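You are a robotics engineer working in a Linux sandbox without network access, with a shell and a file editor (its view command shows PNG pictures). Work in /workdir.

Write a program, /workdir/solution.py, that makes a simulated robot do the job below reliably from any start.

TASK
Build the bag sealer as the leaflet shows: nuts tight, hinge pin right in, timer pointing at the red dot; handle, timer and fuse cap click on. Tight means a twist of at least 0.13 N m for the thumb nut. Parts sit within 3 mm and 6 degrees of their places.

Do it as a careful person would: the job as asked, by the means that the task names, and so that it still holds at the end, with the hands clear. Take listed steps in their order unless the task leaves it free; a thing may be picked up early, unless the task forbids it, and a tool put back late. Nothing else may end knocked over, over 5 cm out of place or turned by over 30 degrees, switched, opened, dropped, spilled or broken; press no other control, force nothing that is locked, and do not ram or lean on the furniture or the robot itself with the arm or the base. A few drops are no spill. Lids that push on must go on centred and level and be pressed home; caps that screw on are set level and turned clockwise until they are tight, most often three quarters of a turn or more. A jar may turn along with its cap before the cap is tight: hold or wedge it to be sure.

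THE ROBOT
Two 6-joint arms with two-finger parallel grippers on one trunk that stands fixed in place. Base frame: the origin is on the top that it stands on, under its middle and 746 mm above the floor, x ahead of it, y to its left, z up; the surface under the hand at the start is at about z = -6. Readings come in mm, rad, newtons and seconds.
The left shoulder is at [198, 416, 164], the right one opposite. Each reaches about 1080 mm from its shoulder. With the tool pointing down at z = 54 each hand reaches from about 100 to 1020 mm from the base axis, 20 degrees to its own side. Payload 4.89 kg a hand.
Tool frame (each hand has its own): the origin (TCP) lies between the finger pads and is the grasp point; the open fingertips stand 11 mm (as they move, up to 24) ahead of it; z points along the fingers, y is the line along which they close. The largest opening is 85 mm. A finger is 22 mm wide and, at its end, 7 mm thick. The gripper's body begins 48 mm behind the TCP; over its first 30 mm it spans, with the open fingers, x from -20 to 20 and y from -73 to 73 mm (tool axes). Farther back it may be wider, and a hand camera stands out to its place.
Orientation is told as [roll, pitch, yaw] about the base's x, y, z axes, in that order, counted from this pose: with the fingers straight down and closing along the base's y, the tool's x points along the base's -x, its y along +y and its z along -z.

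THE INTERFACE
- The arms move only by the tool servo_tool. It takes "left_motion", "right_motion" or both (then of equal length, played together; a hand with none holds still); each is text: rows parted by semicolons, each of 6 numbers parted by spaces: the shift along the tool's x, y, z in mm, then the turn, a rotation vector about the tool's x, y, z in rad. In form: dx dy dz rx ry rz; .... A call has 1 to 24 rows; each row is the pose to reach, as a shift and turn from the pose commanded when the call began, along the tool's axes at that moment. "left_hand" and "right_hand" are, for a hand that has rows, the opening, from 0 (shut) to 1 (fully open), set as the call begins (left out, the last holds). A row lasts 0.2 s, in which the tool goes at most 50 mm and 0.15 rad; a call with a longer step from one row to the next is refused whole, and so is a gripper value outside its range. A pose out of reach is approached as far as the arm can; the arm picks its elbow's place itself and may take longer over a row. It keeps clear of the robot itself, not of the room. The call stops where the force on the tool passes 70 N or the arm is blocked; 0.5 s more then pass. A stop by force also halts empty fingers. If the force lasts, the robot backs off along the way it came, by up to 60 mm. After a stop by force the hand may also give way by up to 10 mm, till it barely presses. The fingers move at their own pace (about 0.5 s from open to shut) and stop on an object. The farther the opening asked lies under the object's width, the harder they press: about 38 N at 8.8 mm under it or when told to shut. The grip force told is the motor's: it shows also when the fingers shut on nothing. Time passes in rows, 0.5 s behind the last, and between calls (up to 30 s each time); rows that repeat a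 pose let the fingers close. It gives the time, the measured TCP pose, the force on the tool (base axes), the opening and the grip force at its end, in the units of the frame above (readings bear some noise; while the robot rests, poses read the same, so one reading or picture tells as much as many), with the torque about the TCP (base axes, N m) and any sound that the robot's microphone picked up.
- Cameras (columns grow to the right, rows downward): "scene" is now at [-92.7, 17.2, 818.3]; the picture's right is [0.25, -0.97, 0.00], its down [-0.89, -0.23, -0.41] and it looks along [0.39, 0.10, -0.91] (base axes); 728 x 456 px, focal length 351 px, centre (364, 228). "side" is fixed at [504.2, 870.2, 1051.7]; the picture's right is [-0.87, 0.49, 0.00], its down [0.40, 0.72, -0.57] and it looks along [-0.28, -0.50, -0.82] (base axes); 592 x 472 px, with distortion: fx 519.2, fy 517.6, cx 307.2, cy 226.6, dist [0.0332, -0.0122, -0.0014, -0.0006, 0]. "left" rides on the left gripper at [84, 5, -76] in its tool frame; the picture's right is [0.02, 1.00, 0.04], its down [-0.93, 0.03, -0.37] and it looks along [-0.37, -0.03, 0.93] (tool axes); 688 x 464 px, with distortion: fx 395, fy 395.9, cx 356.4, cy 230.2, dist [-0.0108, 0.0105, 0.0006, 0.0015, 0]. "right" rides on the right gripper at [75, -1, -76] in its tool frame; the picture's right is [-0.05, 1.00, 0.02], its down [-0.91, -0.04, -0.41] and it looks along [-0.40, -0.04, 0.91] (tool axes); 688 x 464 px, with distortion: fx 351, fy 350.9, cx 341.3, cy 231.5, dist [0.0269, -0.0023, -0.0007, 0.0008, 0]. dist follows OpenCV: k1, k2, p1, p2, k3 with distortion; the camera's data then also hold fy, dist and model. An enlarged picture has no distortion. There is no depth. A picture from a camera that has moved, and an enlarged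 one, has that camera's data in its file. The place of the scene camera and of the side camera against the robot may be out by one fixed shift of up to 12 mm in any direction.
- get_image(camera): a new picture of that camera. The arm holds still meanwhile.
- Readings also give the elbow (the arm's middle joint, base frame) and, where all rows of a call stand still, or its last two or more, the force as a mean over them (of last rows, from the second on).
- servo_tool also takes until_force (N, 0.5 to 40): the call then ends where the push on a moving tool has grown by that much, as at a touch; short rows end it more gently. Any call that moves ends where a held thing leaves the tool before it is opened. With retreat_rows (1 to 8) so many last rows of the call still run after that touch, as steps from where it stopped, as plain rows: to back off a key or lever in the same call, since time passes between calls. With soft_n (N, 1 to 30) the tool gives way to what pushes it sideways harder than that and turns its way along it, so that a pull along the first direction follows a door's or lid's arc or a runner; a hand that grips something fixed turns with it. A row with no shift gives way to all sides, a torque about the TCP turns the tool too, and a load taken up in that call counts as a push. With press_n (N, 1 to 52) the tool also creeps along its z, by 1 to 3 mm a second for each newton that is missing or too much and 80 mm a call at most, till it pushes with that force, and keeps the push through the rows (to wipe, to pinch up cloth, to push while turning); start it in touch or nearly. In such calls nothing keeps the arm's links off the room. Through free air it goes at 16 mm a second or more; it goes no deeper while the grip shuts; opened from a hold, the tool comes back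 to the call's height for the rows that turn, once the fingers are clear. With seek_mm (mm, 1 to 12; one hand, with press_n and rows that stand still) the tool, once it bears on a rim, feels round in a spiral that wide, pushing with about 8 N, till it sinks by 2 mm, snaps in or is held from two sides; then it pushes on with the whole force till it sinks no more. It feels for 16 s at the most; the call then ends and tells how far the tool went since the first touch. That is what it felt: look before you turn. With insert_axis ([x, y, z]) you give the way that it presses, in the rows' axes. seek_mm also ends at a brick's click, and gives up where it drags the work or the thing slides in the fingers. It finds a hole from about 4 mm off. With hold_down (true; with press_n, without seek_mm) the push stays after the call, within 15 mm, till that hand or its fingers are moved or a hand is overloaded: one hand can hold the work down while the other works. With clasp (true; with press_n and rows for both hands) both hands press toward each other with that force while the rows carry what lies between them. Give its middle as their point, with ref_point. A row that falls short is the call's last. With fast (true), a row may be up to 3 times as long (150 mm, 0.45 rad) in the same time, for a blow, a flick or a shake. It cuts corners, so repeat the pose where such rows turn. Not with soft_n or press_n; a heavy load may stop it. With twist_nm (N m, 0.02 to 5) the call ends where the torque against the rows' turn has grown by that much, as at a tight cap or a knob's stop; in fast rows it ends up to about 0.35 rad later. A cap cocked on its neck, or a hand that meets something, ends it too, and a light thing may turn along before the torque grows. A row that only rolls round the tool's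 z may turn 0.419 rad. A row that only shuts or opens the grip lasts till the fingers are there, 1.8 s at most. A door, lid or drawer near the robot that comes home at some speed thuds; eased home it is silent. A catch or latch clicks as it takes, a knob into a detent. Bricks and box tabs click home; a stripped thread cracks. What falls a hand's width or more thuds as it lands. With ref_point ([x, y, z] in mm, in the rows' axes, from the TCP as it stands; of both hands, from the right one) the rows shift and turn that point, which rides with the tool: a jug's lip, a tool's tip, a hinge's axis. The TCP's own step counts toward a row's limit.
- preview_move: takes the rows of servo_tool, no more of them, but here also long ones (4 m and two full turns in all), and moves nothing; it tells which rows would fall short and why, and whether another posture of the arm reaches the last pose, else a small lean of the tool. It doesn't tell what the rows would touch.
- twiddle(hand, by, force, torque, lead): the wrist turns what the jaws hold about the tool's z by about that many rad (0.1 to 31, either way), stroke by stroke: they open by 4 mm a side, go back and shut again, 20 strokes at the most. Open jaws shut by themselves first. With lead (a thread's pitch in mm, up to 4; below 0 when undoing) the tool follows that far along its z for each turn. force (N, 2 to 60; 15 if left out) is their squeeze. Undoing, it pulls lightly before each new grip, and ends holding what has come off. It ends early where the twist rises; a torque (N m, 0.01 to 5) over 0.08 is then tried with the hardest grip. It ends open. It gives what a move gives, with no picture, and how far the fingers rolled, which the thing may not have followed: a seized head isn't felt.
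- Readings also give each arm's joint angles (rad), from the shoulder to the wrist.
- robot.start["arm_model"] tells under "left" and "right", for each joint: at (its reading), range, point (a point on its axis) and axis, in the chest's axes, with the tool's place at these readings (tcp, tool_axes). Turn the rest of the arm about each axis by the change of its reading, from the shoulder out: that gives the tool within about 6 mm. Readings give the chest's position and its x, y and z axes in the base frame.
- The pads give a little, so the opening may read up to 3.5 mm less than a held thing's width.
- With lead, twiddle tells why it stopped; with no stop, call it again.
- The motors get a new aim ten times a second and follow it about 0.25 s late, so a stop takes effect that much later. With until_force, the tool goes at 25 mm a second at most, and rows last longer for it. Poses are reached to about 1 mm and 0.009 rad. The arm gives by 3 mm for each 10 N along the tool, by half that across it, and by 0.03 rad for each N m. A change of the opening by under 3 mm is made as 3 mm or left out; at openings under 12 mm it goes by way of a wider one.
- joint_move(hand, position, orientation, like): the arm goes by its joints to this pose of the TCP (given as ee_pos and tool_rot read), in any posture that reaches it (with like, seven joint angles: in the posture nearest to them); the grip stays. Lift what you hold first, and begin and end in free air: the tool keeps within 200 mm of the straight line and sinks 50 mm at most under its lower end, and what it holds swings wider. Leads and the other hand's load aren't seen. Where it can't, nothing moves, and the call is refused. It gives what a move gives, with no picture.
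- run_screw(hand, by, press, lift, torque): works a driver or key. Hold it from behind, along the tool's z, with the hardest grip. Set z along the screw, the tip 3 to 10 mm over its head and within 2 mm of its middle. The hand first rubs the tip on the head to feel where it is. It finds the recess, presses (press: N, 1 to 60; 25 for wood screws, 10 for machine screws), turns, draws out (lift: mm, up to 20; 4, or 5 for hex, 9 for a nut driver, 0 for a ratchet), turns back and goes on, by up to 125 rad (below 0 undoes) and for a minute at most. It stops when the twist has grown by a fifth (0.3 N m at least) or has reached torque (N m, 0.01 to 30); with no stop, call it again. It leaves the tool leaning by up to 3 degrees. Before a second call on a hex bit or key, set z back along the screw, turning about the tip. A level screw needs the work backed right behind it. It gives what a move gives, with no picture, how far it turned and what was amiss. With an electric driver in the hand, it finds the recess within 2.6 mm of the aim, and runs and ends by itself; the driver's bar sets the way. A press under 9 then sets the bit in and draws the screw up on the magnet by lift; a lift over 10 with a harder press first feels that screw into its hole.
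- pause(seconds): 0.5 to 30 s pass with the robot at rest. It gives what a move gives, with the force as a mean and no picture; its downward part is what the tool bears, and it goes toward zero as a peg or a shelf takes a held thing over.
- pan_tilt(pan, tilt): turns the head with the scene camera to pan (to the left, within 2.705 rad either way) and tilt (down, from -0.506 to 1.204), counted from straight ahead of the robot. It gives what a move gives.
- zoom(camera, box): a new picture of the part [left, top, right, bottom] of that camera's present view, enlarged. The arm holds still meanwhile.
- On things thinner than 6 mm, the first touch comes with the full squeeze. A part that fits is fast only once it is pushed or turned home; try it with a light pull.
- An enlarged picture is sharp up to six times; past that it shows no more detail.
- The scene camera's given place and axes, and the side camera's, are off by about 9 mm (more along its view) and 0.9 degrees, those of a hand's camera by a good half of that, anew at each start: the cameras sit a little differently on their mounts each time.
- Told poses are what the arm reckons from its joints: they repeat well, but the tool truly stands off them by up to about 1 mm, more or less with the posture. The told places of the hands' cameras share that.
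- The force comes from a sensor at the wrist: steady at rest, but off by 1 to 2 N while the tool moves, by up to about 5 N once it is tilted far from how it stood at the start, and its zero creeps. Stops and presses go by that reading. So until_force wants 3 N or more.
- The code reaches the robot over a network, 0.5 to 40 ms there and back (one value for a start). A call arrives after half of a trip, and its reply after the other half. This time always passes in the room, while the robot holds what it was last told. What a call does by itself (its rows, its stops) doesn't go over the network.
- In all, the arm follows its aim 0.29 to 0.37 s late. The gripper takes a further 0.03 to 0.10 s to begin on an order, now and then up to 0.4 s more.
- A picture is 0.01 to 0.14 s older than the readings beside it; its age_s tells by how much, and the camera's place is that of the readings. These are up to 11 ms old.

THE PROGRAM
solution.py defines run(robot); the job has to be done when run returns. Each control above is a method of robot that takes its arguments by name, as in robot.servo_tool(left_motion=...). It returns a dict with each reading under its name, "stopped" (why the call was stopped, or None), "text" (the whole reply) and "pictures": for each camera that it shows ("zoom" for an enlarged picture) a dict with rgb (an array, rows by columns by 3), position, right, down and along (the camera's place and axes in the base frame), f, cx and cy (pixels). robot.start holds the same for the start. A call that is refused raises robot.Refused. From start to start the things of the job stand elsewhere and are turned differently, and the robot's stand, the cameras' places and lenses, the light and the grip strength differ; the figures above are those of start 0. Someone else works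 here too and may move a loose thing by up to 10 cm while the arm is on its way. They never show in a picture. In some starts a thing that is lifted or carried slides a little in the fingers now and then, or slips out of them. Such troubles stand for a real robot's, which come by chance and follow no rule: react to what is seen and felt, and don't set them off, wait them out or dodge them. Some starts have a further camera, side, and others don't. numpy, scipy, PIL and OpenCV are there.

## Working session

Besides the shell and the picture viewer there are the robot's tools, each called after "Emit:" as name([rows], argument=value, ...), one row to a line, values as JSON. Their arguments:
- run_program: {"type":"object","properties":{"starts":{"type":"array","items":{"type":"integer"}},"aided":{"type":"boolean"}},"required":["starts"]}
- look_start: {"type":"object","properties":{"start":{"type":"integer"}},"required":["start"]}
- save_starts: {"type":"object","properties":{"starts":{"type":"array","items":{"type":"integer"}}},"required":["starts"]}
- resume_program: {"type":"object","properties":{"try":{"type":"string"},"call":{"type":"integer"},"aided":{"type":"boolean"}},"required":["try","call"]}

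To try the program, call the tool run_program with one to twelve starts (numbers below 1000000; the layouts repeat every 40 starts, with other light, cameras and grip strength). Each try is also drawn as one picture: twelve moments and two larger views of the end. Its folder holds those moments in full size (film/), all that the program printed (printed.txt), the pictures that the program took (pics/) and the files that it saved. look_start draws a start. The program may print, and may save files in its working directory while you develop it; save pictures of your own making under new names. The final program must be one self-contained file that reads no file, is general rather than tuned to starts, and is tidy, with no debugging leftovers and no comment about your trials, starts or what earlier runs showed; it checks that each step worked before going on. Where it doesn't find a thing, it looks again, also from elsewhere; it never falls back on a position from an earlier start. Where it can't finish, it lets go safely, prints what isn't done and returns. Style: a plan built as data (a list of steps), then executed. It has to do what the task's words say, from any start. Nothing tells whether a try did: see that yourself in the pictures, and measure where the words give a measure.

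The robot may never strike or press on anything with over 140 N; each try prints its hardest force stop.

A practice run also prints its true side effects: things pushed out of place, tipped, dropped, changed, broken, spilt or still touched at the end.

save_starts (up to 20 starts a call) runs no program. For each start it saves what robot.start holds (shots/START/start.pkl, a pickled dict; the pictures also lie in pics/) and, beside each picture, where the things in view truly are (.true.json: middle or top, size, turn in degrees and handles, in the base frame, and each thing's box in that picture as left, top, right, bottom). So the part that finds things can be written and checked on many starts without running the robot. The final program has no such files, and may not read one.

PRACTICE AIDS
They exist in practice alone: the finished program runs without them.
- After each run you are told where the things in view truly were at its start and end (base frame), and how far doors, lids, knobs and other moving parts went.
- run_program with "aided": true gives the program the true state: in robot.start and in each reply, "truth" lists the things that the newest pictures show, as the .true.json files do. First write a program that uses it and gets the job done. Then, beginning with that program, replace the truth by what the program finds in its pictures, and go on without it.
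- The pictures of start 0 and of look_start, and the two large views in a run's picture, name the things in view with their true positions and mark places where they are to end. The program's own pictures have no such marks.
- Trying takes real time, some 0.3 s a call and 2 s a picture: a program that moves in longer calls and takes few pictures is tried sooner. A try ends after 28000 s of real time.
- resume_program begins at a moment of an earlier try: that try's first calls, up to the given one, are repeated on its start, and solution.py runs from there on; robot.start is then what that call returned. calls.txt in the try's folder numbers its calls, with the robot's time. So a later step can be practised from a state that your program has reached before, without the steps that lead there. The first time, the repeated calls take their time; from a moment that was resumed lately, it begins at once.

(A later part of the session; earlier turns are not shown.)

```bash
cd /workdir && cat src/f_rig.py src/h_calibrate.py
```

```text
# ---------------------------------------------------------------- moving and looking

FULL_GAP = 85.0
ROW_SHIFT, ROW_TURN, ROWS_PER_CALL = 44.0, 0.14, 24
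LEAST_STEP = np.array([1, 1, 1, 0.009, 0.009, 0.009])       # the arm makes no smaller step along any base axis
PARKING = [np.array([swing, lift, bend, lift + bend, PI / 2, 0.0])
           for swing in (-2.3, -1.8, -1.4, -1.0, -0.7, -0.45, -0.2, 0.05, 0.3, 0.6)
           for lift, bend in ((0.0, 1.75), (-0.3, 1.95), (-0.25, 1.6), (0.25, 1.5))]
HEIGHTS = (0, 130, 180, 240, 330)
FAR_AWAY = np.array([[0.0, 0.0, -1000.0, 1.0]])


def opened(width, extra):
    return int(round(max(width + extra, 13)))


def between(start, goal, share):
    step = inverse(start) @ goal
    return start @ shift(*share * place_of(step)) @ turn(share * turn_of(step))


def straight(start, goal, stride=ROW_SHIFT, swing=ROW_TURN):
    step = inverse(start) @ goal
    count = int(max(norm(place_of(step)) / stride, norm(turn_of(step)) / swing)) + 1
    return [between(start, goal, (i + 1) / count) for i in range(count)]


class Rig:
    """The robot: its readings, its cameras, and moves that keep clear of the room."""

    def __init__(self, robot):
        self.robot, self.now = robot, robot.start
        pictures = robot.start["pictures"]
        self.lenses = {name: Lens(pictures[name]) for name in ("scene", *HANDS)}
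        self.mounts = {hand: inverse(self.pose(hand)) @ told_pose(pictures[hand]) for hand in HANDS}
        self.aims = {hand: self.pose(hand) for hand in HANDS}
        self.clicks = 0
        self.loads = {hand: NO_BALLS for hand in HANDS}
        self.clutter, self.dice = FAR_AWAY, np.random.default_rng(0)
        self.scene = View(pictures["scene"], self.lenses["scene"], balls=self.own_balls())
        self.table = find_table(self.scene)
        self.leaflet = find_leaflet(self.scene, self.table)

    # readings

    def call(self, control, **arguments):
        try:
            reply = getattr(self.robot, control)(**arguments)
        except self.robot.Refused as refusal:
            raise Trouble(f"{control} was refused: {refusal}") from refusal
        if "left_ee_pos" in reply:
            self.now = reply
            heard = " ".join(line for line in reply["text"].split("\n") if line.startswith("heard"))
            self.clicks += heard.count("snap") + heard.count("click") - heard.count("pop")
        return reply

    def pose(self, hand):
        roll, pitch, yaw = self.now[hand + "_tool_rot"]
        return self.lenses[hand].base @ tool_pose(self.now[hand + "_ee_pos"], yaw, pitch, roll)

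    def joints(self, hand):
        return np.delete(self.now[hand + "_joint angles"], 2)

    def gap(self, hand):
        return self.now[hand + "_finger_gap"]

    def holds(self, hand):
        return self.gap(hand) > 1.5 and self.now[hand + "_grip_force"] > 2

    def force(self, hand):
        return np.array(self.now[hand + "_contact_force"])

    # pictures

    def mount(self, hand):
        return self.mounts[hand] @ self.lenses[hand].error

    def aimed(self, hand, point, distance, yaw, pitch=0.0):
        """The tool pose from which the hand's camera looks straight at the point."""
        pose = tool_pose((0, 0, 0), yaw, pitch)
        return shift(*point - apply(pose @ self.mount(hand), (0, 0, distance))) @ pose

    def pixels(self, hand, pose, points):
        lens = self.lenses[hand]
        local = apply(inverse(pose @ self.mount(hand)), points)
        return lens.centre + lens.focal * local[:, :2] / np.maximum(local[:, 2:], 1.0)

    def frames(self, hand, pose, points):
        """Which points would be in the picture from this tool pose."""
        pixels = self.pixels(hand, pose, points)
        return ((pixels > 8) & (pixels < self.lenses[hand].size - 8)).all(1)

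    def look(self, hand, points=None, border=6.0):
        """A picture by the hand's camera, enlarged to the given points and a border round them."""
        lens = self.lenses[hand]
        blinds = [(finger_shape(self.gap(side), 0.8), self.pose(side)) for side in HANDS]
        balls = np.vstack([self.bulk(OTHER[hand]), self.balls(hand)[:TRUNK_BALLS]])
        if points is None:
            return View(self.call("get_image", camera=hand)["pictures"][hand], lens, blinds, balls)
        points = (np.reshape(points, (-1, 1, 3)) + border * np.vstack([np.eye(3), -np.eye(3)])).reshape(-1, 3)
        pixels = np.clip(self.pixels(hand, self.pose(hand), points), 0, lens.size)
        half = lens.size * np.clip((np.ptp(pixels, axis=0) / lens.size).max(), 1 / 6, 1) / 2
        middle = np.clip((pixels.min(0) + pixels.max(0)) / 2, half, lens.size - half)
        box = [int(round(v)) for v in (*(middle - half), *(middle + half))]
        return View(self.call("zoom", camera=hand, box=box)["pictures"]["zoom"], lens, blinds, balls)

    # clearance

    def balls(self, hand, joints=None, load=None):
        eye = place_of(self.mounts[hand])
        extras = [(0, side * y, z, r) for y, z, r in ((18, 6, 18), (30, -22, 24), (46, -60, 28)) for side in (-1, 1)]
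        extras += [(*eye + (7, 0, -16), 28), (55, 0, -118, 22)]
        extras = np.vstack([extras, self.loads[hand] if load is None else load])
        return arm_balls(hand, self.joints(hand) if joints is None else joints, extras)

    def bulk(self, hand, joints=None):
        """The balls of the mast and of this arm without its fingers: what blocks the other hand's sight."""
        balls = self.balls(hand, joints, NO_BALLS)
        return np.vstack([MAST, np.delete(balls, sum(LINK_BALLS) + np.arange(4), 0)])

    def sweep(self, hand, poses):
        joints = [joints_for(hand, pose) for pose in poses]
        return np.vstack([NO_BALLS] + [self.balls(hand, q) for q in joints if q is not None])

    def own_balls(self):
        return np.vstack([MAST] + [self.balls(hand) for hand in HANDS]) + (0, 0, 0, 12)

    def room_gap(self, balls):
        """How clear one arm is of the walls, the leaflet, the mast and itself, and its links of the table."""
        moving = balls[sum(LINK_BALLS[:2]) + 2:]
        local = apply(inverse(self.table), moving[:, :3])
        walls = np.minimum(-local[:, 0], local[:, 1] + TABLE_WIDTH / 2) - moving[:, 3]
        links = balls[TRUNK_BALLS:sum(LINK_BALLS)]
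        return min(walls.min() - 15, (links[:, 2] - links[:, 3]).min() - self.table[2, 3] - 15, ball_gap(links, self.clutter),
                   solid_gap(moving, LEAFLET_STAND.solids[0], self.leaflet),
                   ball_gap(moving, MAST), ball_gap(balls[HAND_BALLS:], balls[:TRUNK_BALLS]) - 28)

    @cached_property
    def berths(self):
        """For each arm, the joint angles and balls of the postures in which it may wait."""
        postures = {hand: [(joints, self.balls(hand, joints, NO_BALLS)) for joints in PARKING] for hand in HANDS}
        return {hand: [posture for posture in postures[hand] if self.room_gap(posture[1]) > 25] for hand in HANDS}

    def ease(self, hand, poses, load=None):
        """The least clearance of the arm in these poses, if the other arm is put where it suits."""
        joints = [joints_for(hand, pose) for pose in poses]
        if any(q is None for q in joints) or np.ptp([q[5] for q in joints]) > 4:
            return -100.0
        balls = [self.balls(hand, q, load) for q in joints]
        least, apart = min(40.0, *map(self.room_gap, balls)), -100.0
        for _, other in self.berths[OTHER[hand]]:
            apart = max(apart, ball_gap(np.vstack(balls), other) - 15)
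            if apart >= least:
                break
        return min(least, apart)

    def ways(self, hand, goal, detours):
        """Ways to the goal: up, across by the joints and down; then so many with a chance bend in them."""
        start = self.pose(hand)
        folds = [(height, fold * np.array([0, -1, 1, 0, 0, 0]), 0.5) for height in HEIGHTS for fold in (0, 0.3, -0.3)]
        for _ in range(detours):
            swing, lift, bend, roll = self.dice.uniform(-1, 1, 4) * (0.7, 0.7, 0.7, 1.5)
            folds.append((self.dice.choice(HEIGHTS), np.array([swing, lift, bend, lift + bend, 0, roll]), self.dice.random()))
        for height, fold, share in folds:
            ends = [raised(pose, max(0.0, self.table[2, 3] + height - pose[2, 3])) for pose in (start, goal)]
            first, last = (joints_for(hand, pose) for pose in ends)
            if last is None or (first is None and height > 0):
                continue
            first = self.joints(hand) if first is None else first
            via = first + share * (last - first) + fold
            knots = [start] + [pose_for(hand, joints) for a, b in ((first, via), (via, last))
                               for joints in np.linspace(a, b, int(np.abs(b - a).max() / 0.13) + 2)[:-1]] + [ends[1], goal]
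            knots[1] = ends[0]
            yield [pose for a, b in zip(knots, knots[1:]) if not np.allclose(a, b) for pose in straight(a, b)] or [goal]

    def route(self, hand, goal, avoid=FAR_AWAY, detours=0):
        """The clearest of some ways to the goal: its spare clearance, its poses and the balls that it sweeps."""
        best, here, last = (-np.inf, None, None), self.balls(hand), joints_for(hand, goal)
        if last is None:
            return best
        wanted = min(20, self.room_gap(here) - 3, self.room_gap(self.balls(hand, last)) - 3)
        apart, ends = min(25, ball_gap(here, avoid) - 3), np.array([self.pose(hand)[:2, 3], goal[:2, 3]])
        for poses in self.ways(hand, goal, detours):
            clear, swept = np.inf, [here]
            for index, pose in enumerate(poses):
                joints = joints_for(hand, pose)
                if joints is not None:
                    swept.append(self.balls(hand, joints))
                    clear = min(clear, self.room_gap(swept[-1]) - wanted, ball_gap(swept[-1], avoid) - apart)
                    if norm(ends - pose[:2, 3]).min() > 8:
                        clear = min(clear, ball_gap(swept[-1], self.clutter) - 12)
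                elif index > 1:
                    clear = -np.inf
                if clear <= best[0]:
                    break
            else:
                best = clear, poses, np.vstack(swept)
            if best[0] >= 0:
                break
        return best

    def make_way(self, hand, needed, insist=True):
        """Put this arm where it is clear of the balls that the other one needs, which may first have to give way."""
        present, other = ball_gap(self.balls(hand), needed), OTHER[hand]
        if present > 30:
            return
        options = []
        for joints, _ in self.berths[hand]:
            joints = np.r_[joints[:5], np.clip(self.joints(hand)[5], -2.8, 2.8)]
            balls = self.balls(hand, joints)
            if self.room_gap(balls) > 20 and ball_gap(balls, needed) > present + 3:
                effort = 15 * np.abs(joints - self.joints(hand)).max()
                options.append((min(ball_gap(balls, needed), 110) - effort, pose_for(hand, joints)))
        berths = [pose for _, pose in sorted(options, key=lambda option: -option[0])[:6]]
        for detours, pose in itertools.product((0, 40), berths):
            clear, poses, _ = self.route(hand, pose, self.balls(other), detours)
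            if clear >= 0:
                return self.follow(hand, poses)
        if berths and insist:
            clear, _, swept = self.route(hand, berths[0], detours=40)
            if clear > -12:
                self.make_way(other, swept, False)
                self.make_way(hand, needed, False)

    # moves

    def send(self, hand, poses, gap=None, **options):
        """One call that leads the tool through these poses."""
        back = inverse(self.aims[hand])
        rows = [np.r_[place_of(back @ pose), turn_of(back @ pose)] for pose in poses]
        arguments = {hand + "_motion": "; ".join(" ".join(f"{v:.5f}" for v in row) for row in rows), **options}
        if gap is not None:
            arguments[hand + "_hand"] = float(np.clip(gap / FULL_GAP, 0, 1))
        reply = self.call("servo_tool", **arguments)
        lag = offset(self.pose(hand), poses[-1])
        if reply["stopped"] or "now the measured" in reply["text"]:
            lag[:] = 0
        play = LEAST_STEP * (0.7 + 0.4 * max(norm(self.force(hand)) - 2, 0))
        self.aims[hand] = nudged(self.pose(hand), np.clip(lag, -play, play))
        if any(len(self.loads[side]) and not self.holds(side) for side in HANDS):
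            raise Trouble("it has slipped out of the fingers")
        return reply

    def follow(self, hand, poses, gap=None, settle=0):
        """Lead the tool through free air along these poses."""
        poses = list(poses) + [poses[-1]] * settle
        while poses:
            rows = straight(self.aims[hand], poses[0], 49, 0.148) + poses[1:]
            reply = self.send(hand, rows[:ROWS_PER_CALL], gap)
            if reply["stopped"]:
                raise Trouble(f"the {hand} arm was {reply['stopped'].split(';')[0]}")
            if norm(place_of(rows[:ROWS_PER_CALL][-1]) - place_of(self.pose(hand))) > 8:
                raise Trouble(f"the {hand} arm fell short of its way")
            poses = rows[ROWS_PER_CALL:]

    def travel(self, hand, goal, gap=None, then=(), settle=2, alone=False):
        """Go to the goal by a clear way. Unless this arm moves alone, the other first clears it and the poses to follow."""
        clear, poses, swept = self.route(hand, goal, detours=60)
        if clear < -12:
            raise Trouble(f"the {hand} arm has no clear way")
        if not alone:
            self.make_way(OTHER[hand], np.vstack([swept, self.sweep(hand, then)]))
        if ball_gap(swept, self.balls(OTHER[hand])) < 20:
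            clear, poses, _ = self.route(hand, goal, self.balls(OTHER[hand]), 80)
            if clear < -18:
                raise Trouble("the arms are in each other's way")
        self.follow(hand, poses, gap, settle)

    def withdraw(self, hand):
        """Bring the arm to one of its waiting postures, high over the table."""
        for index in self.dice.permutation(len(self.berths[hand])):
            joints = self.berths[hand][index][0]
            if -1.2 < joints[0] < 0.1:
                clear, poses, _ = self.route(hand, pose_for(hand, joints), self.balls(OTHER[hand]), 15)
                if clear >= 0:
                    return self.follow(hand, poses)

    def move(self, hand, goal, gap=None, stride=ROW_SHIFT, settle=0):
        self.follow(hand, straight(self.aims[hand], goal, stride), gap, settle)

    def land(self, hand, goal, point, slack):
        """Bring a point that rides with the tool to where the goal has it, within the slack of each axis.

        The arm comes to rest anywhere within half a step of its aim, so an axis that is off is landed anew.
        """
        self.move(hand, goal, stride=15, settle=1)
        rider = shift(*apply(inverse(goal), point))
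        for _ in range(10):
            miss = offset(self.pose(hand) @ rider, goal @ rider)
            miss *= np.abs(miss) > slack
            if not miss.any():
                return
            aim = nudged(self.aims[hand], miss - 0.7 * np.clip(miss, -LEAST_STEP / 2, LEAST_STEP / 2))
            self.follow(hand, [nudged(aim, 2.4 * LEAST_STEP * (miss != 0)), aim])

    def push(self, hand, way, force, stride=2.0):
        """Go the given way unless the push against it grows to the force; tells how much of the way is left."""
        goal, start = shift(*way) @ self.aims[hand], place_of(self.pose(hand))
        rows = straight(self.aims[hand], goal, max(stride, norm(way) / (ROWS_PER_CALL - 1)))
        self.send(hand, rows, until_force=force)
        return norm(way) - (place_of(self.pose(hand)) - start) @ unit(way)

    def bear(self, hand, way, force, done):
        """Push ever harder along the way, giving in sideways, till done() or up to the force; then ease off."""
        zero = self.force(hand)
        for _ in range(30):
            load = self.force(hand) - zero
            if done() or -load @ way > force - 3:
                break
            if self.send(hand, [shift(*1.6 * way + 0.1 * (load - (load @ way) * way)) @ self.aims[hand]])["stopped"]:
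                break
        self.send(hand, straight(self.aims[hand], self.pose(hand), 8))

    def wiggle(self, hand, way):
        """Feel round in a small circle while going this much farther."""
        aim = shift(*way) @ self.aims[hand]
        self.send(hand, [shift(*aside) @ aim for aside in circle(0, unit(way), 1.3, 7)[0]] + [aim])

    def grip(self, hand, gap):
        self.send(hand, [self.aims[hand]] * 3, gap)
        return self.gap(hand)

    def release(self, hand, back=35):
        """Open the fingers a little and draw them back."""
        self.grip(hand, opened(self.gap(hand), 7))
        self.move(hand, self.aims[hand] @ shift(z=-back), stride=12)
# ---------------------------------------------------------------- finding the body; the cameras' true seats

USUAL_SCALE = 0.96


def spot_body(view, table, leaflet):
    """About where the body stands in this view, either way round: the large blue oblong. Also how well it shows."""
    step, z = 6.0, table[2, 3] + 42
    grid = apply(table, plan_grid((-TABLE_DEPTH, 0), (-TABLE_WIDTH / 2, TABLE_WIDTH / 2), step, 42))
    seen = view.sees(grid, [(LEAFLET_STAND, leaflet)])
    if not seen.any():
        return Fit(table)
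    cold = -warmth(sample(view.tones(2), view.project(grid)))
    blue = (np.clip((cold - 0.4 * max(np.percentile(cold[seen], 99), 0.3)) * 6, -1, 1) * seen).astype(np.float32)
    cells = plan_grid((-180, 181), (-180, 181), step, 0)
    best = Fit(table)
    for yaw in np.radians(np.arange(0, 180, 4)):
        x, y = np.abs(cells @ heading(yaw)), np.abs(cells @ heading(yaw + PI / 2))
        inner, outer = (x < 146) & (y < 62), (x < 170) & (y < 86)
        score = cv2.filter2D(blue, -1, (1.4 * inner - 0.4 * outer) / inner.sum(), borderType=cv2.BORDER_CONSTANT)
        cell = np.unravel_index(score.argmax(), score.shape)
        if score[cell] > best.score:
            best = Fit(level((*grid[cell][:2], table[2, 3]), yaw + yaw_of(table)), float(score[cell]))
    return best


def easy_view(rig, hand, point, distance, yaw, pitch):
    """A tool pose that looks at the point from about this side, or None."""
    for aside in (0, 0.3, -0.3, 0.6, -0.6, 0.9, -0.9):
        pose = rig.aimed(hand, point, distance, yaw + aside, pitch)
        if rig.ease(hand, [pose]) > 15 and rig.route(hand, pose)[0] >= 0:
            return pose
    return None


def fit_body_roughly(bench, view, guess):
    """The body in this picture, from a guess that may be well off and the wrong way round."""
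    fits = []
    for start in (guess, guess @ turn(PI * EZ)):
        fitted = [(part.kind.shape, part.local) for part in bench.parts if part.carrier == "body"]
        pose = fit_edges(bench.rough_shape, start, [view], (20, 20, 20, 0.01, 0.01, 0.2), (14, 10, 7, 5, 3, 2), 4,
                         [(shape, start @ local) for shape, local in fitted]).pose
        fits.append(fit_edges(bench.shape, pose, [view], (9, 9, 9, 0.02, 0.02, 0.05), (4, 3, 2, 1, 0.5), 1.5,
                              [(shape, pose @ local) for shape, local in fitted]))
    return best_fit(fits)


def find_body(bench, hand):
    """Look for the body with the hand's camera: where it was, else where the head's camera shows it."""
    rig = bench.rig
    for side in (PI / 2, -PI / 2, 0, PI):
        pose = easy_view(rig, hand, bench.on_body((0, 0, DECK)), 330, yaw_of(bench.body) + side, 0.1)
        if pose is None:
            continue
        rig.travel(hand, pose, FULL_GAP)
        view = rig.look(hand)
        fit = fit_body_roughly(bench, view, spot_body(view, rig.table, rig.leaflet).pose)
        log("find_body", hand, fit.score, fit.count)  # DEV
        if fit.score > 0.35 and fit.count > 150:
            return fit.pose
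        scene = View(rig.call("get_image", camera="scene")["pictures"]["scene"], rig.lenses["scene"], balls=rig.own_balls())
        bench.body = max((spot_body(v, rig.table, rig.leaflet) for v in (view, scene)), key=lambda spot: spot.score).pose
        bench.refresh()
    raise Trouble("the sealer's body was not found")


STATIONS = [(0, 330, -PI / 2, 0.35), (40, 230, -PI / 2, -0.5), (40, 220, 0, -0.35), (40, 230, PI / 2, 0), (-40, 200, PI, 0)]
SPARE_STATIONS = [(0, 250, PI / 2, -0.45), (0, 320, PI / 2, 0.3), (0, 230, -PI / 2, 0), (0, 240, PI, -0.4), (0, 300, 0, 0.2)]
LANDMARKS = np.array([(-94, 20, 65), (46, -5, 65), (125, 20, 90), (-24, -39, 60), (86, 20, 65), (-127, -44, 70)], float)


def sight_body(bench, hand):
    """The camera's told pose and the body's landmarks as it sees them from here; None if they show badly."""
    view = bench.rig.look(hand)
    pose = fit_edges(bench.rough_shape, bench.body, [view], (20, 20, 20, 0.01, 0.01, 0.2), (14, 10, 7, 5, 3, 2), 4).pose
    views = [bench.rig.look(hand, apply(pose, bench.scale * np.array(point)), 48) for point in ((-80, 0, 65), (90, 10, 75))]
    fit = fit_edges(bench.shape, pose, views, (9, 9, 9, 0.03, 0.03, 0.03), (3, 2, 1, 0.5, 0.4, 0.4))
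    log("station", hand, fit.score, fit.count)  # DEV
    return (view.told, apply(inverse(view.pose) @ fit.pose, bench.scale * LANDMARKS)) if fit.score > 0.4 else None


def solve_camera(bench, sightings):
    """The camera's seat, the body's pose and its scale that make all sightings agree, and how far each is off."""
    def unpack(x):
        return shift(*x[:3]) @ turn(x[3:6]), level(place_of(bench.body) + x[6:9], yaw_of(bench.body) + x[9]), 1 + x[10]

    def misses(x):
        error, body, size = unpack(x)
        return np.ravel([apply(told @ error, size * seen) - apply(body, size * bench.scale * LANDMARKS)
                         for told, seen in sightings])

    result = least_squares(misses, np.zeros(11))
    error, body, size = unpack(result.x)
    return error, body, size * bench.scale, np.sqrt((result.fun.reshape(len(sightings), -1) ** 2).mean(1))


def calibrate(bench, hand):
    """Find how the hand's camera truly sits by looking at the body from all sides; gives the body's pose and scale."""
    rig = bench.rig
    for _ in range(3):
        bench.body = find_body(bench, hand)
        bench.refresh()
        sightings = []
        for stations in (STATIONS, SPARE_STATIONS):
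            poses = [easy_view(rig, hand, bench.on_body((x, 0, 60)), distance, yaw_of(bench.body) + yaw, pitch)
                     for x, distance, yaw, pitch in stations]
            for pose in sorted((pose for pose in poses if pose is not None), key=lambda pose: joints_for(hand, pose)[5],
                               reverse=bool(rig.joints(hand)[5] > 0)):
                rig.travel(hand, pose)
                sightings += filter(None, [sight_body(bench, hand)])
                if len(sightings) >= len(STATIONS):
                    error, body, scale, misses = solve_camera(bench, sightings)
                    log("cal", hand, place_of(error), scale, place_of(body), yaw_of(body), misses)  # DEV
                    if misses.max() < 0.33:
                        rig.lenses[hand].error = error
                        return body, scale
                    del sightings[misses.argmax()]
    raise Trouble(f"the {hand} camera's views of the body do not agree")


def set_up(rig):
    """Find the body and its size, and bring both hand cameras and both arms into agreement on it."""
    bench = Bench(rig, spot_body(rig.scene, rig.table, rig.leaflet).pose, USUAL_SCALE)
    (body, scale), (left_body, left_scale) = calibrate(bench, "right"), calibrate(bench, "left")
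    bench = Bench(rig, raised(body, DECK * (scale - left_scale) / 2), (scale + left_scale) / 2)
    left_body = raised(left_body, DECK * (left_scale - bench.scale))
    if norm(offset(left_body, bench.body) * (1, 1, 1, 150, 150, 150)) < 3:
        rig.lenses["left"].base = bench.body @ inverse(left_body)
        rig.aims["left"] = rig.lenses["left"].base @ rig.aims["left"]
    else:
        bench.body = left_body
    rig.table[2, 3] = bench.height
    bench.refresh()
    return bench
```

```bash
cd /workdir && cat src/b_shapes.py; sed -n 60,132p src/e_arms.py; cat dev/env.py dev/sv.py dev/dbg.py
```

```text
# ---------------------------------------------------------------- shapes

def circle(centre, axis, radius, count):
    """Points on a circle, and the directions from its centre to them."""
    u = unit(np.cross(axis, EX if abs(axis[0]) < 0.9 else EY))
    angle = (np.arange(count) + 0.5) * 2 * PI / count
    out = np.outer(np.cos(angle), u) + np.outer(np.sin(angle), np.cross(axis, u))
    return centre + radius * out, out


def hidden(solids, eye, points, slack=0.25):
    """Which points lie behind one of the convex solids, seen from the eye."""
    gone = np.zeros(len(points), bool)
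    rays = points - eye
    for planes in solids:
        start = planes[:, :3] @ eye + planes[:, 3] + slack
        rate = rays @ planes[:, :3].T
        rate[np.abs(rate) < 1e-9] = 1e-9
        cross = -start / rate
        enter = np.where(rate < 0, cross, 0.0).max(1)
        leave = np.where(rate > 0, cross, 1.0).min(1)
        gone |= enter < leave
    return gone


def sagged(points, sag):
    """The points of a limp part that hangs down by sag at 67 mm to both sides of its middle."""
    x = points[:, 0]
    reach = np.maximum(np.abs(x) - 8, 0) / 59
    return points - np.c_[np.sign(x) * 0.01 * sag ** 2 * reach ** 2, 0 * x, sag * reach ** 1.5]


class Shape:
    """Edges and convex solids of a thing, in its own frame."""

    def __init__(self, limp=False):
        self.lines, self.rings, self.cones = [], [], []
        self.solids, self.corners, self.limp = [], [], limp

    def solid(self, points):
        self.corners += list(points)
        self.solids.append(np.unique(np.round(ConvexHull(points).equations, 5), axis=0))
        return self

    def outline(self, points, closed=True):
        points = np.array(points, float)
        pairs = list(zip(points, np.roll(points, -1, 0)))
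        self.lines += pairs if closed else pairs[:-1]
        return self

    def rectangle(self, xs, ys, z):
        return self.outline([(xs[i], ys[j], z) for i, j in ((0, 0), (1, 0), (1, 1), (0, 1))])

    def prism(self, xs, section):
        """A convex section (y, z) drawn out along x."""
        ends = [np.array([(x, y, z) for y, z in section], float) for x in xs]
        self.outline(ends[0]).outline(ends[1])
        self.lines += list(zip(*ends))
        return self.solid(np.vstack(ends))

    def box(self, xs, ys, zs):
        return self.prism(xs, [(ys[i], zs[j]) for i, j in ((0, 0), (1, 0), (1, 1), (0, 1))])

    def ring(self, centre, radius, axis=EZ):
        self.rings.append((np.array(centre, float), axis, radius))
        return self

    def lathe(self, x, y, profile):
        """A convex profile (radius, z) turned about an upright axis."""
        rims = [(np.array([x, y, z], float), radius) for radius, z in profile]
        for centre, radius in rims:
            self.ring(centre, radius)
        self.cones += [low + high for low, high in zip(rims, rims[1:])]
        return self.solid(np.vstack([circle(c, EZ, r, 16)[0] for c, r in rims]))

    def scaled(self, k):
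        shape = Shape(self.limp)
        shape.lines = [(k * a, k * b) for a, b in self.lines]
        shape.rings = [(k * centre, axis, k * radius) for centre, axis, radius in self.rings]
        shape.cones = [tuple(k * value for value in cone) for cone in self.cones]
        shape.solids = [planes * (1, 1, 1, k) for planes in self.solids]
        shape.corners = k * np.array(self.corners)
        return shape

    @cached_property
    def middle(self):
        return (np.min(self.corners, 0) + np.max(self.corners, 0)) / 2

    @cached_property
    def radius(self):
        return norm(self.corners - self.middle).max()

    def distance(self, points):
        """About how far the points, given in the shape's frame, are outside its solids."""
        return np.min([(points @ planes[:, :3].T + planes[:, 3]).max(-1) for planes in self.solids], 0)

    def balls(self):
        """A row of balls (x, y, z, radius) that covers the shape."""
        size = np.ptp(self.corners, axis=0)
        way = np.eye(3)[size.argmax()] * max(size.max() - np.median(size), 0) / 2
        radius = max(norm(np.sort(size)[:2]) / 2, 8) + 2
        return np.linspace([*self.middle - way, radius], [*self.middle + way, radius], int(size.max() / radius) + 1)

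    def edges(self, eye, spacing):
        """Points on all edges and outlines as seen from the eye, and their directions."""
        lines = list(self.lines)
        for low, r0, high, r1 in self.cones:
            away = (eye - low)[:2]
            lean = (r0 + (r1 - r0) * (eye[2] - low[2]) / (high[2] - low[2])) / max(norm(away), 1e-6)
            if abs(lean) < 1:
                for side in (-1, 1):
                    out = heading(np.arctan2(away[1], away[0]) + side * np.arccos(lean))
                    lines.append((low + r0 * out, high + r1 * out))
        points, ways = [], []
        for a, b in lines:
            count = int(round(norm(b - a) / spacing))
            points.append(a + np.outer((np.arange(count) + 0.5) / max(count, 1), b - a))
            ways.append(np.tile(unit(b - a), (count, 1)))
        for centre, axis, radius in self.rings:
            rim, out = circle(centre, axis, radius, max(10, int(2 * PI * radius / spacing)))
            points.append(rim)
            ways.append(np.cross(axis, out))
        return np.vstack(points), np.vstack(ways)

def arm_balls(hand, joints, extras):
    """Balls (x, y, z, radius) that cover the arm, and the extras that are given in the tool's frame."""
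    links, tool = arm_chain(joints)
    balls = np.vstack([np.linspace([*a, r], [*b, r], n) for (a, b, r), n in zip(links, LINK_BALLS)])
    if hand == "left":
        balls[:, 1] *= -1
    return np.vstack([balls, np.c_[apply(mirrored(hand, tool), extras[:, :3]), extras[:, 3]]])


def ball_gap(these, those):
    return (norm(these[:, None, :3] - those[:, :3]) - these[:, None, 3] - those[:, 3]).min()


def solid_gap(balls, planes, pose):
    local = apply(inverse(pose), balls[:, :3])
    return ((local @ planes[:, :3].T + planes[:, 3]).max(1) - balls[:, 3]).min()


TABLE_DEPTH, TABLE_WIDTH = 800.0, 1400.0
LEAFLET = Shape().outline([(0, -210, 5), (0, 210, 5), (170, 210, 263), (170, -210, 263)])
LEAFLET_STAND = Shape().solid([(x, y, z) for y in (-215, 215) for x, z in ((-4, 0), (170, 268), (195, 268), (195, 0))])


def plan_grid(xs, ys, step, z):
    x, y = np.meshgrid(np.arange(*xs, step), np.arange(*ys, step), indexing="ij")
    return np.stack([x, y, np.full(x.shape, float(z))], -1)


def warmth(colours):
    return np.log((colours[..., 0] + 8) / (colours[..., 2] + 8))


def find_table(view):
    """The table's pose, with its origin in the middle of the edge at the back wall."""
    step = 8.0
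    grid = plan_grid((-480, 1120), (-1200, 1200), step, -5)
    seen = view.sees(grid).astype(np.float32)
    warm = warmth(sample(view.tones(1), view.project(grid))).astype(np.float32)
    middle = (np.abs(grid[..., 0] - 300) < 300) & (np.abs(grid[..., 1]) < 500)
    around = (np.abs(grid[..., 0] - 330) > 560) | (np.abs(grid[..., 1]) > 900)
    divide = np.mean([np.median(warm[(seen > 0) & where]) for where in (middle, around)])
    best = (-np.inf, None)
    for yaw in np.radians(np.arange(-26, 26.5, 1.0)):
        pose = level((320, 0, -5), yaw)
        local = plan_grid((-640, 640), (-1040, 1040), step, 0)
        cells = (apply(pose, local) - grid[0, 0])[..., 1::-1] / step
        tone, valid = sample(warm, cells), sample(seen, cells)
        size = int(TABLE_DEPTH / step), int(TABLE_WIDTH / step)
        wood = np.clip(tone - divide, -0.15, 0.15) * valid
        score = 0.25 * np.prod(size) * ndimage.uniform_filter(wood, size, mode="constant")
        for axis in (0, 1):
            rise = np.clip(np.roll(tone, -2, axis) - np.roll(tone, 2, axis), -0.5, 0.5)
            rise *= np.roll(valid, -2, axis) * np.roll(valid, 2, axis)
            rise = ndimage.uniform_filter1d(rise, size[1 - axis], 1 - axis, mode="constant") * size[1 - axis]
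            score = score + np.roll(rise, size[axis] // 2, axis) - np.roll(rise, -(size[axis] // 2), axis)
        score[(np.abs(local[..., 0]) > 200) | (np.abs(local[..., 1]) > 300)] = 0
        cell = np.unravel_index(score.argmax(), score.shape)
        if score[cell] > best[0]:
            best = score[cell], pose @ shift(*local[cell]) @ shift(TABLE_DEPTH / 2)
    return best[1]


def find_leaflet(view, table):
    """The leaflet's pose, with its origin in the middle of its lower edge: a pale sheet on the wood."""
    rim = [((x, y, 5 + 1.52 * x), (0, np.sign(y), 0)) for y in (-210, 210) for x in range(0, 60, 4)]
    rim += [((0, y, 5), (-0.6, 0, -0.8)) for y in range(-200, 201, 10)]
    points, outward = np.array(rim, float).transpose(1, 0, 2)
    poses = [table @ level((x, y, 0), yaw) for x in range(-270, -130, 5) for y in range(-200, 201, 8)
             for yaw in np.radians(np.arange(-7.5, 8, 1.5))]
    pairs = np.array([[apply(pose, points + side * outward) for side in (-5, 7)] for pose in poses])
    pale = np.log(sample(view.tones(0.7), view.project(pairs))[..., 2] + 8)
    return poses[int(np.clip(pale[:, 0] - pale[:, 1], -0.3, 0.8).sum(1).argmax())]
import glob,json,pickle,os,sys,time
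for _f in sorted(glob.glob('/workdir/src/[a-z]_*.py')):
    exec(compile(open(_f).read(),_f,'exec'))
sys.path.insert(0,'/workdir/dev')
from mont import mont
from truth import truth
np.set_printoptions(precision=2,suppress=True,linewidth=170)
def loadpic(f):
    d=json.load(open(f[:-4]+'.json')); d['rgb']=cv2.imread(f)[...,::-1].copy()
    for k in ('position','right','down','along'): d[k]=np.array(d[k])
    return d
def draw(view,items,k=1.0,spacing=1.0,r=10):
    im=cv2.resize(view.rgb[...,::-1],None,fx=k,fy=k,interpolation=cv2.INTER_CUBIC)
    for n,(shape,pose) in enumerate(items):
        loc,_=shape.edges(apply(inverse(pose),view.eye),spacing)
        P=apply(pose,loc); P=P[view.sees(P,items)]
        for u,v in (view.project(P)+0.5)*k-0.5: cv2.circle(im,(int(u*16),int(v*16)),r,[(0,255,0),(255,0,255),(0,255,255)][n%3],-1,cv2.LINE_AA,4)
    return im
def loadrun(d):
    d=glob.glob('/workdir/runs/'+d)[0]
    m=pickle.load(open(d+'/meta.pkl','rb'))
    fs=sorted([f for f in glob.glob(d+'/pics/*.png') if not os.path.basename(f).startswith('000_')],key=lambda f:int(os.path.basename(f).split('_')[0]))
    if len(fs)!=len(m['meta']): print('MISMATCH',len(fs),len(m['meta']))
    m['lenses']={h:Lens(loadpic(d+f'/pics/000_{h}.png')) for h in ('left','right','scene') if os.path.exists(d+f'/pics/000_{h}.png')}
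    for x,f in zip(m['meta'],fs):
        x['file']=f; h=x['cam']
        if h in HANDS:
            r=x['now'][h+'_tool_rot']; x['tool']=x.get('base',np.eye(4))@tool_pose(x['now'][h+'_ee_pos'],r[2],r[1],r[0]); x['gap']=x['now'][h+'_finger_gap']
            if x.get('error') is not None and h in m['lenses']: m['lenses'][h].error=x['error']; m['lenses'][h].base=x.get('base',np.eye(4))
    m['dir']=d
    return m
def viewof(m,x,blind=True):
    if isinstance(x,int): x=m['meta'][x]
    v=View(loadpic(x['file']),m['lenses'][x['cam']],[(finger_shape(x['gap'],0.8),x['tool'])] if blind and 'tool' in x else [])
    v.meta=x
    return v
def loadcal(s):
    m=loadrun(f'006_start{s}'); cal=pickle.load(open(f'/workdir/dev/cal{s}.pkl','rb'))
    for h in HANDS: m['lenses'][h].error=cal[h][0]
    m['scale']=np.mean([cal[h][2] for h in HANDS]); m['z']=np.mean([cal[h][1][2,3] for h in HANDS]); m['body']=cal['left'][1]
    return m
def loadstart(s): return pickle.load(open(f'/workdir/shots/{s}/start.pkl','rb'))
exec(open('/workdir/dev/env.py').read()); exec(open('/workdir/dev/fake.py').read())
log=lambda *a:None
RUNS=['010_start24','010_start7']+[f'011_start{s}' for s in (3,5,6,7,11,14,17,28)]+sorted(os.path.basename(d) for d in glob.glob('/workdir/runs/012_*'))
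def survey(run,tag='survey'):
    m=loadrun(run); s=int(run.split('start')[1]); r=Fake(s%40); rig=Rig.__new__(Rig); rig.robot=r; rig.now=r.now; rig.lenses=m['lenses']; rig.table=m['table']; rig.leaflet=m['leaflet']; rig.mounts={}; rig.dice=np.random.default_rng(0)
    for x in m['meta']:
        if x['cam'] in HANDS and x['cam'] not in rig.mounts: rig.mounts[x['cam']]=inverse(inverse(x['base'])@x['tool'])@told_pose(loadpic(x['file']))
    bench=Bench(rig,m['body'],m['scale']); V=[]
    for x in m['meta']:
        if x['tag']==tag and x['cam'] in HANDS:
            rig.now=x['now']; h=x['cam']
            V.append(View(loadpic(x['file']),rig.lenses[h],[(finger_shape(rig.gap(k),0.8),rig.pose(k)) for k in HANDS],np.vstack([rig.bulk(OTHER[h]),rig.balls(h)[:TRUNK_BALLS]]))); V[-1].meta=x
    return m,bench,V
def true_pose(bench,t):
    n=t['name']; k=bench.kinds[n]; H={'timer knob':18,'fuse cap':24}.get(n)
    return level(t['centre'],np.radians(t['yaw']))@shift(z=-(H*bench.scale/2 if H else k.shape.middle[2]))

# ---- DEV ONLY
import pickle as _pickle, time as _time, builtins as _bi
_META=[]; _RIG=[None]; TAG=['']; _N=[0]; _LOG=open('log.txt','w'); _T0=_time.time()
np.set_printoptions(precision=2,suppress=True,linewidth=170)
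def log(*a):
    _bi.print(*[(round(float(x),3) if isinstance(x,(float,np.floating)) else x) for x in a],file=_LOG); _LOG.flush()
def print(*a):
    _bi.print(*a); log('PRINT',*a)
_call0=Rig.call
def _call(self,control,**a):
    _RIG[0]=self
    try: r=_call0(self,control,**a)
    except Exception as e:
        log('   REFUSED',control,str(e)[:200]); raise
    _N[0]+=1
    if r.get('truth'): self.truth=r['truth']
    if control in('get_image','zoom'):
        h=a['camera']
        _META.append(dict(tag=TAG[0],cam=h,call=_N[0],now={k:v for k,v in self.now.items() if k not in('pictures','text','arm_model','truth')},truth=r.get('truth'),error=self.lenses[h].error.copy() if h in self.lenses else None,base=getattr(self.lenses.get(h),'base',np.eye(4)).copy()))
        log(f"   pic {len(_META)-1} {h} {a.get('box','')}")
    else:
        hs=[h for h in HANDS if h+'_motion' in a or a.get('hand')==h]
        extra=[l for l in r['text'].split('\n') if not l.startswith(('left_','right_','time_s','chest','head','stops so far')) and 'joints allow' not in l]
        log(f"   #{_N[0]} t={r.get('time_s')} {control[:5]}",*[f"{k.split('_')[-1] if 'hand' in k else k}={round(v*(85 if k.endswith('_hand') else 1),2) if isinstance(v,float) else v}" for k,v in a.items() if 'motion' not in k],*[f"{h[0]} n={a.get(h+'_motion','').count(';')+1} p={r[h+'_ee_pos']} r={r[h+'_tool_rot']} F={r[h+'_contact_force']} T={r[h+'_ft_torque']} gap={r[h+'_finger_gap']}/{r[h+'_grip_force']}".replace(', ',',') for h in hs],' | '.join(extra))
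    return r
Rig.call=_call
def _dump(**k):
    log('real time',_time.time()-_T0,'cpu',_time.process_time())
    _pickle.dump(dict(meta=_META,**k),open('meta.pkl','wb'))
```

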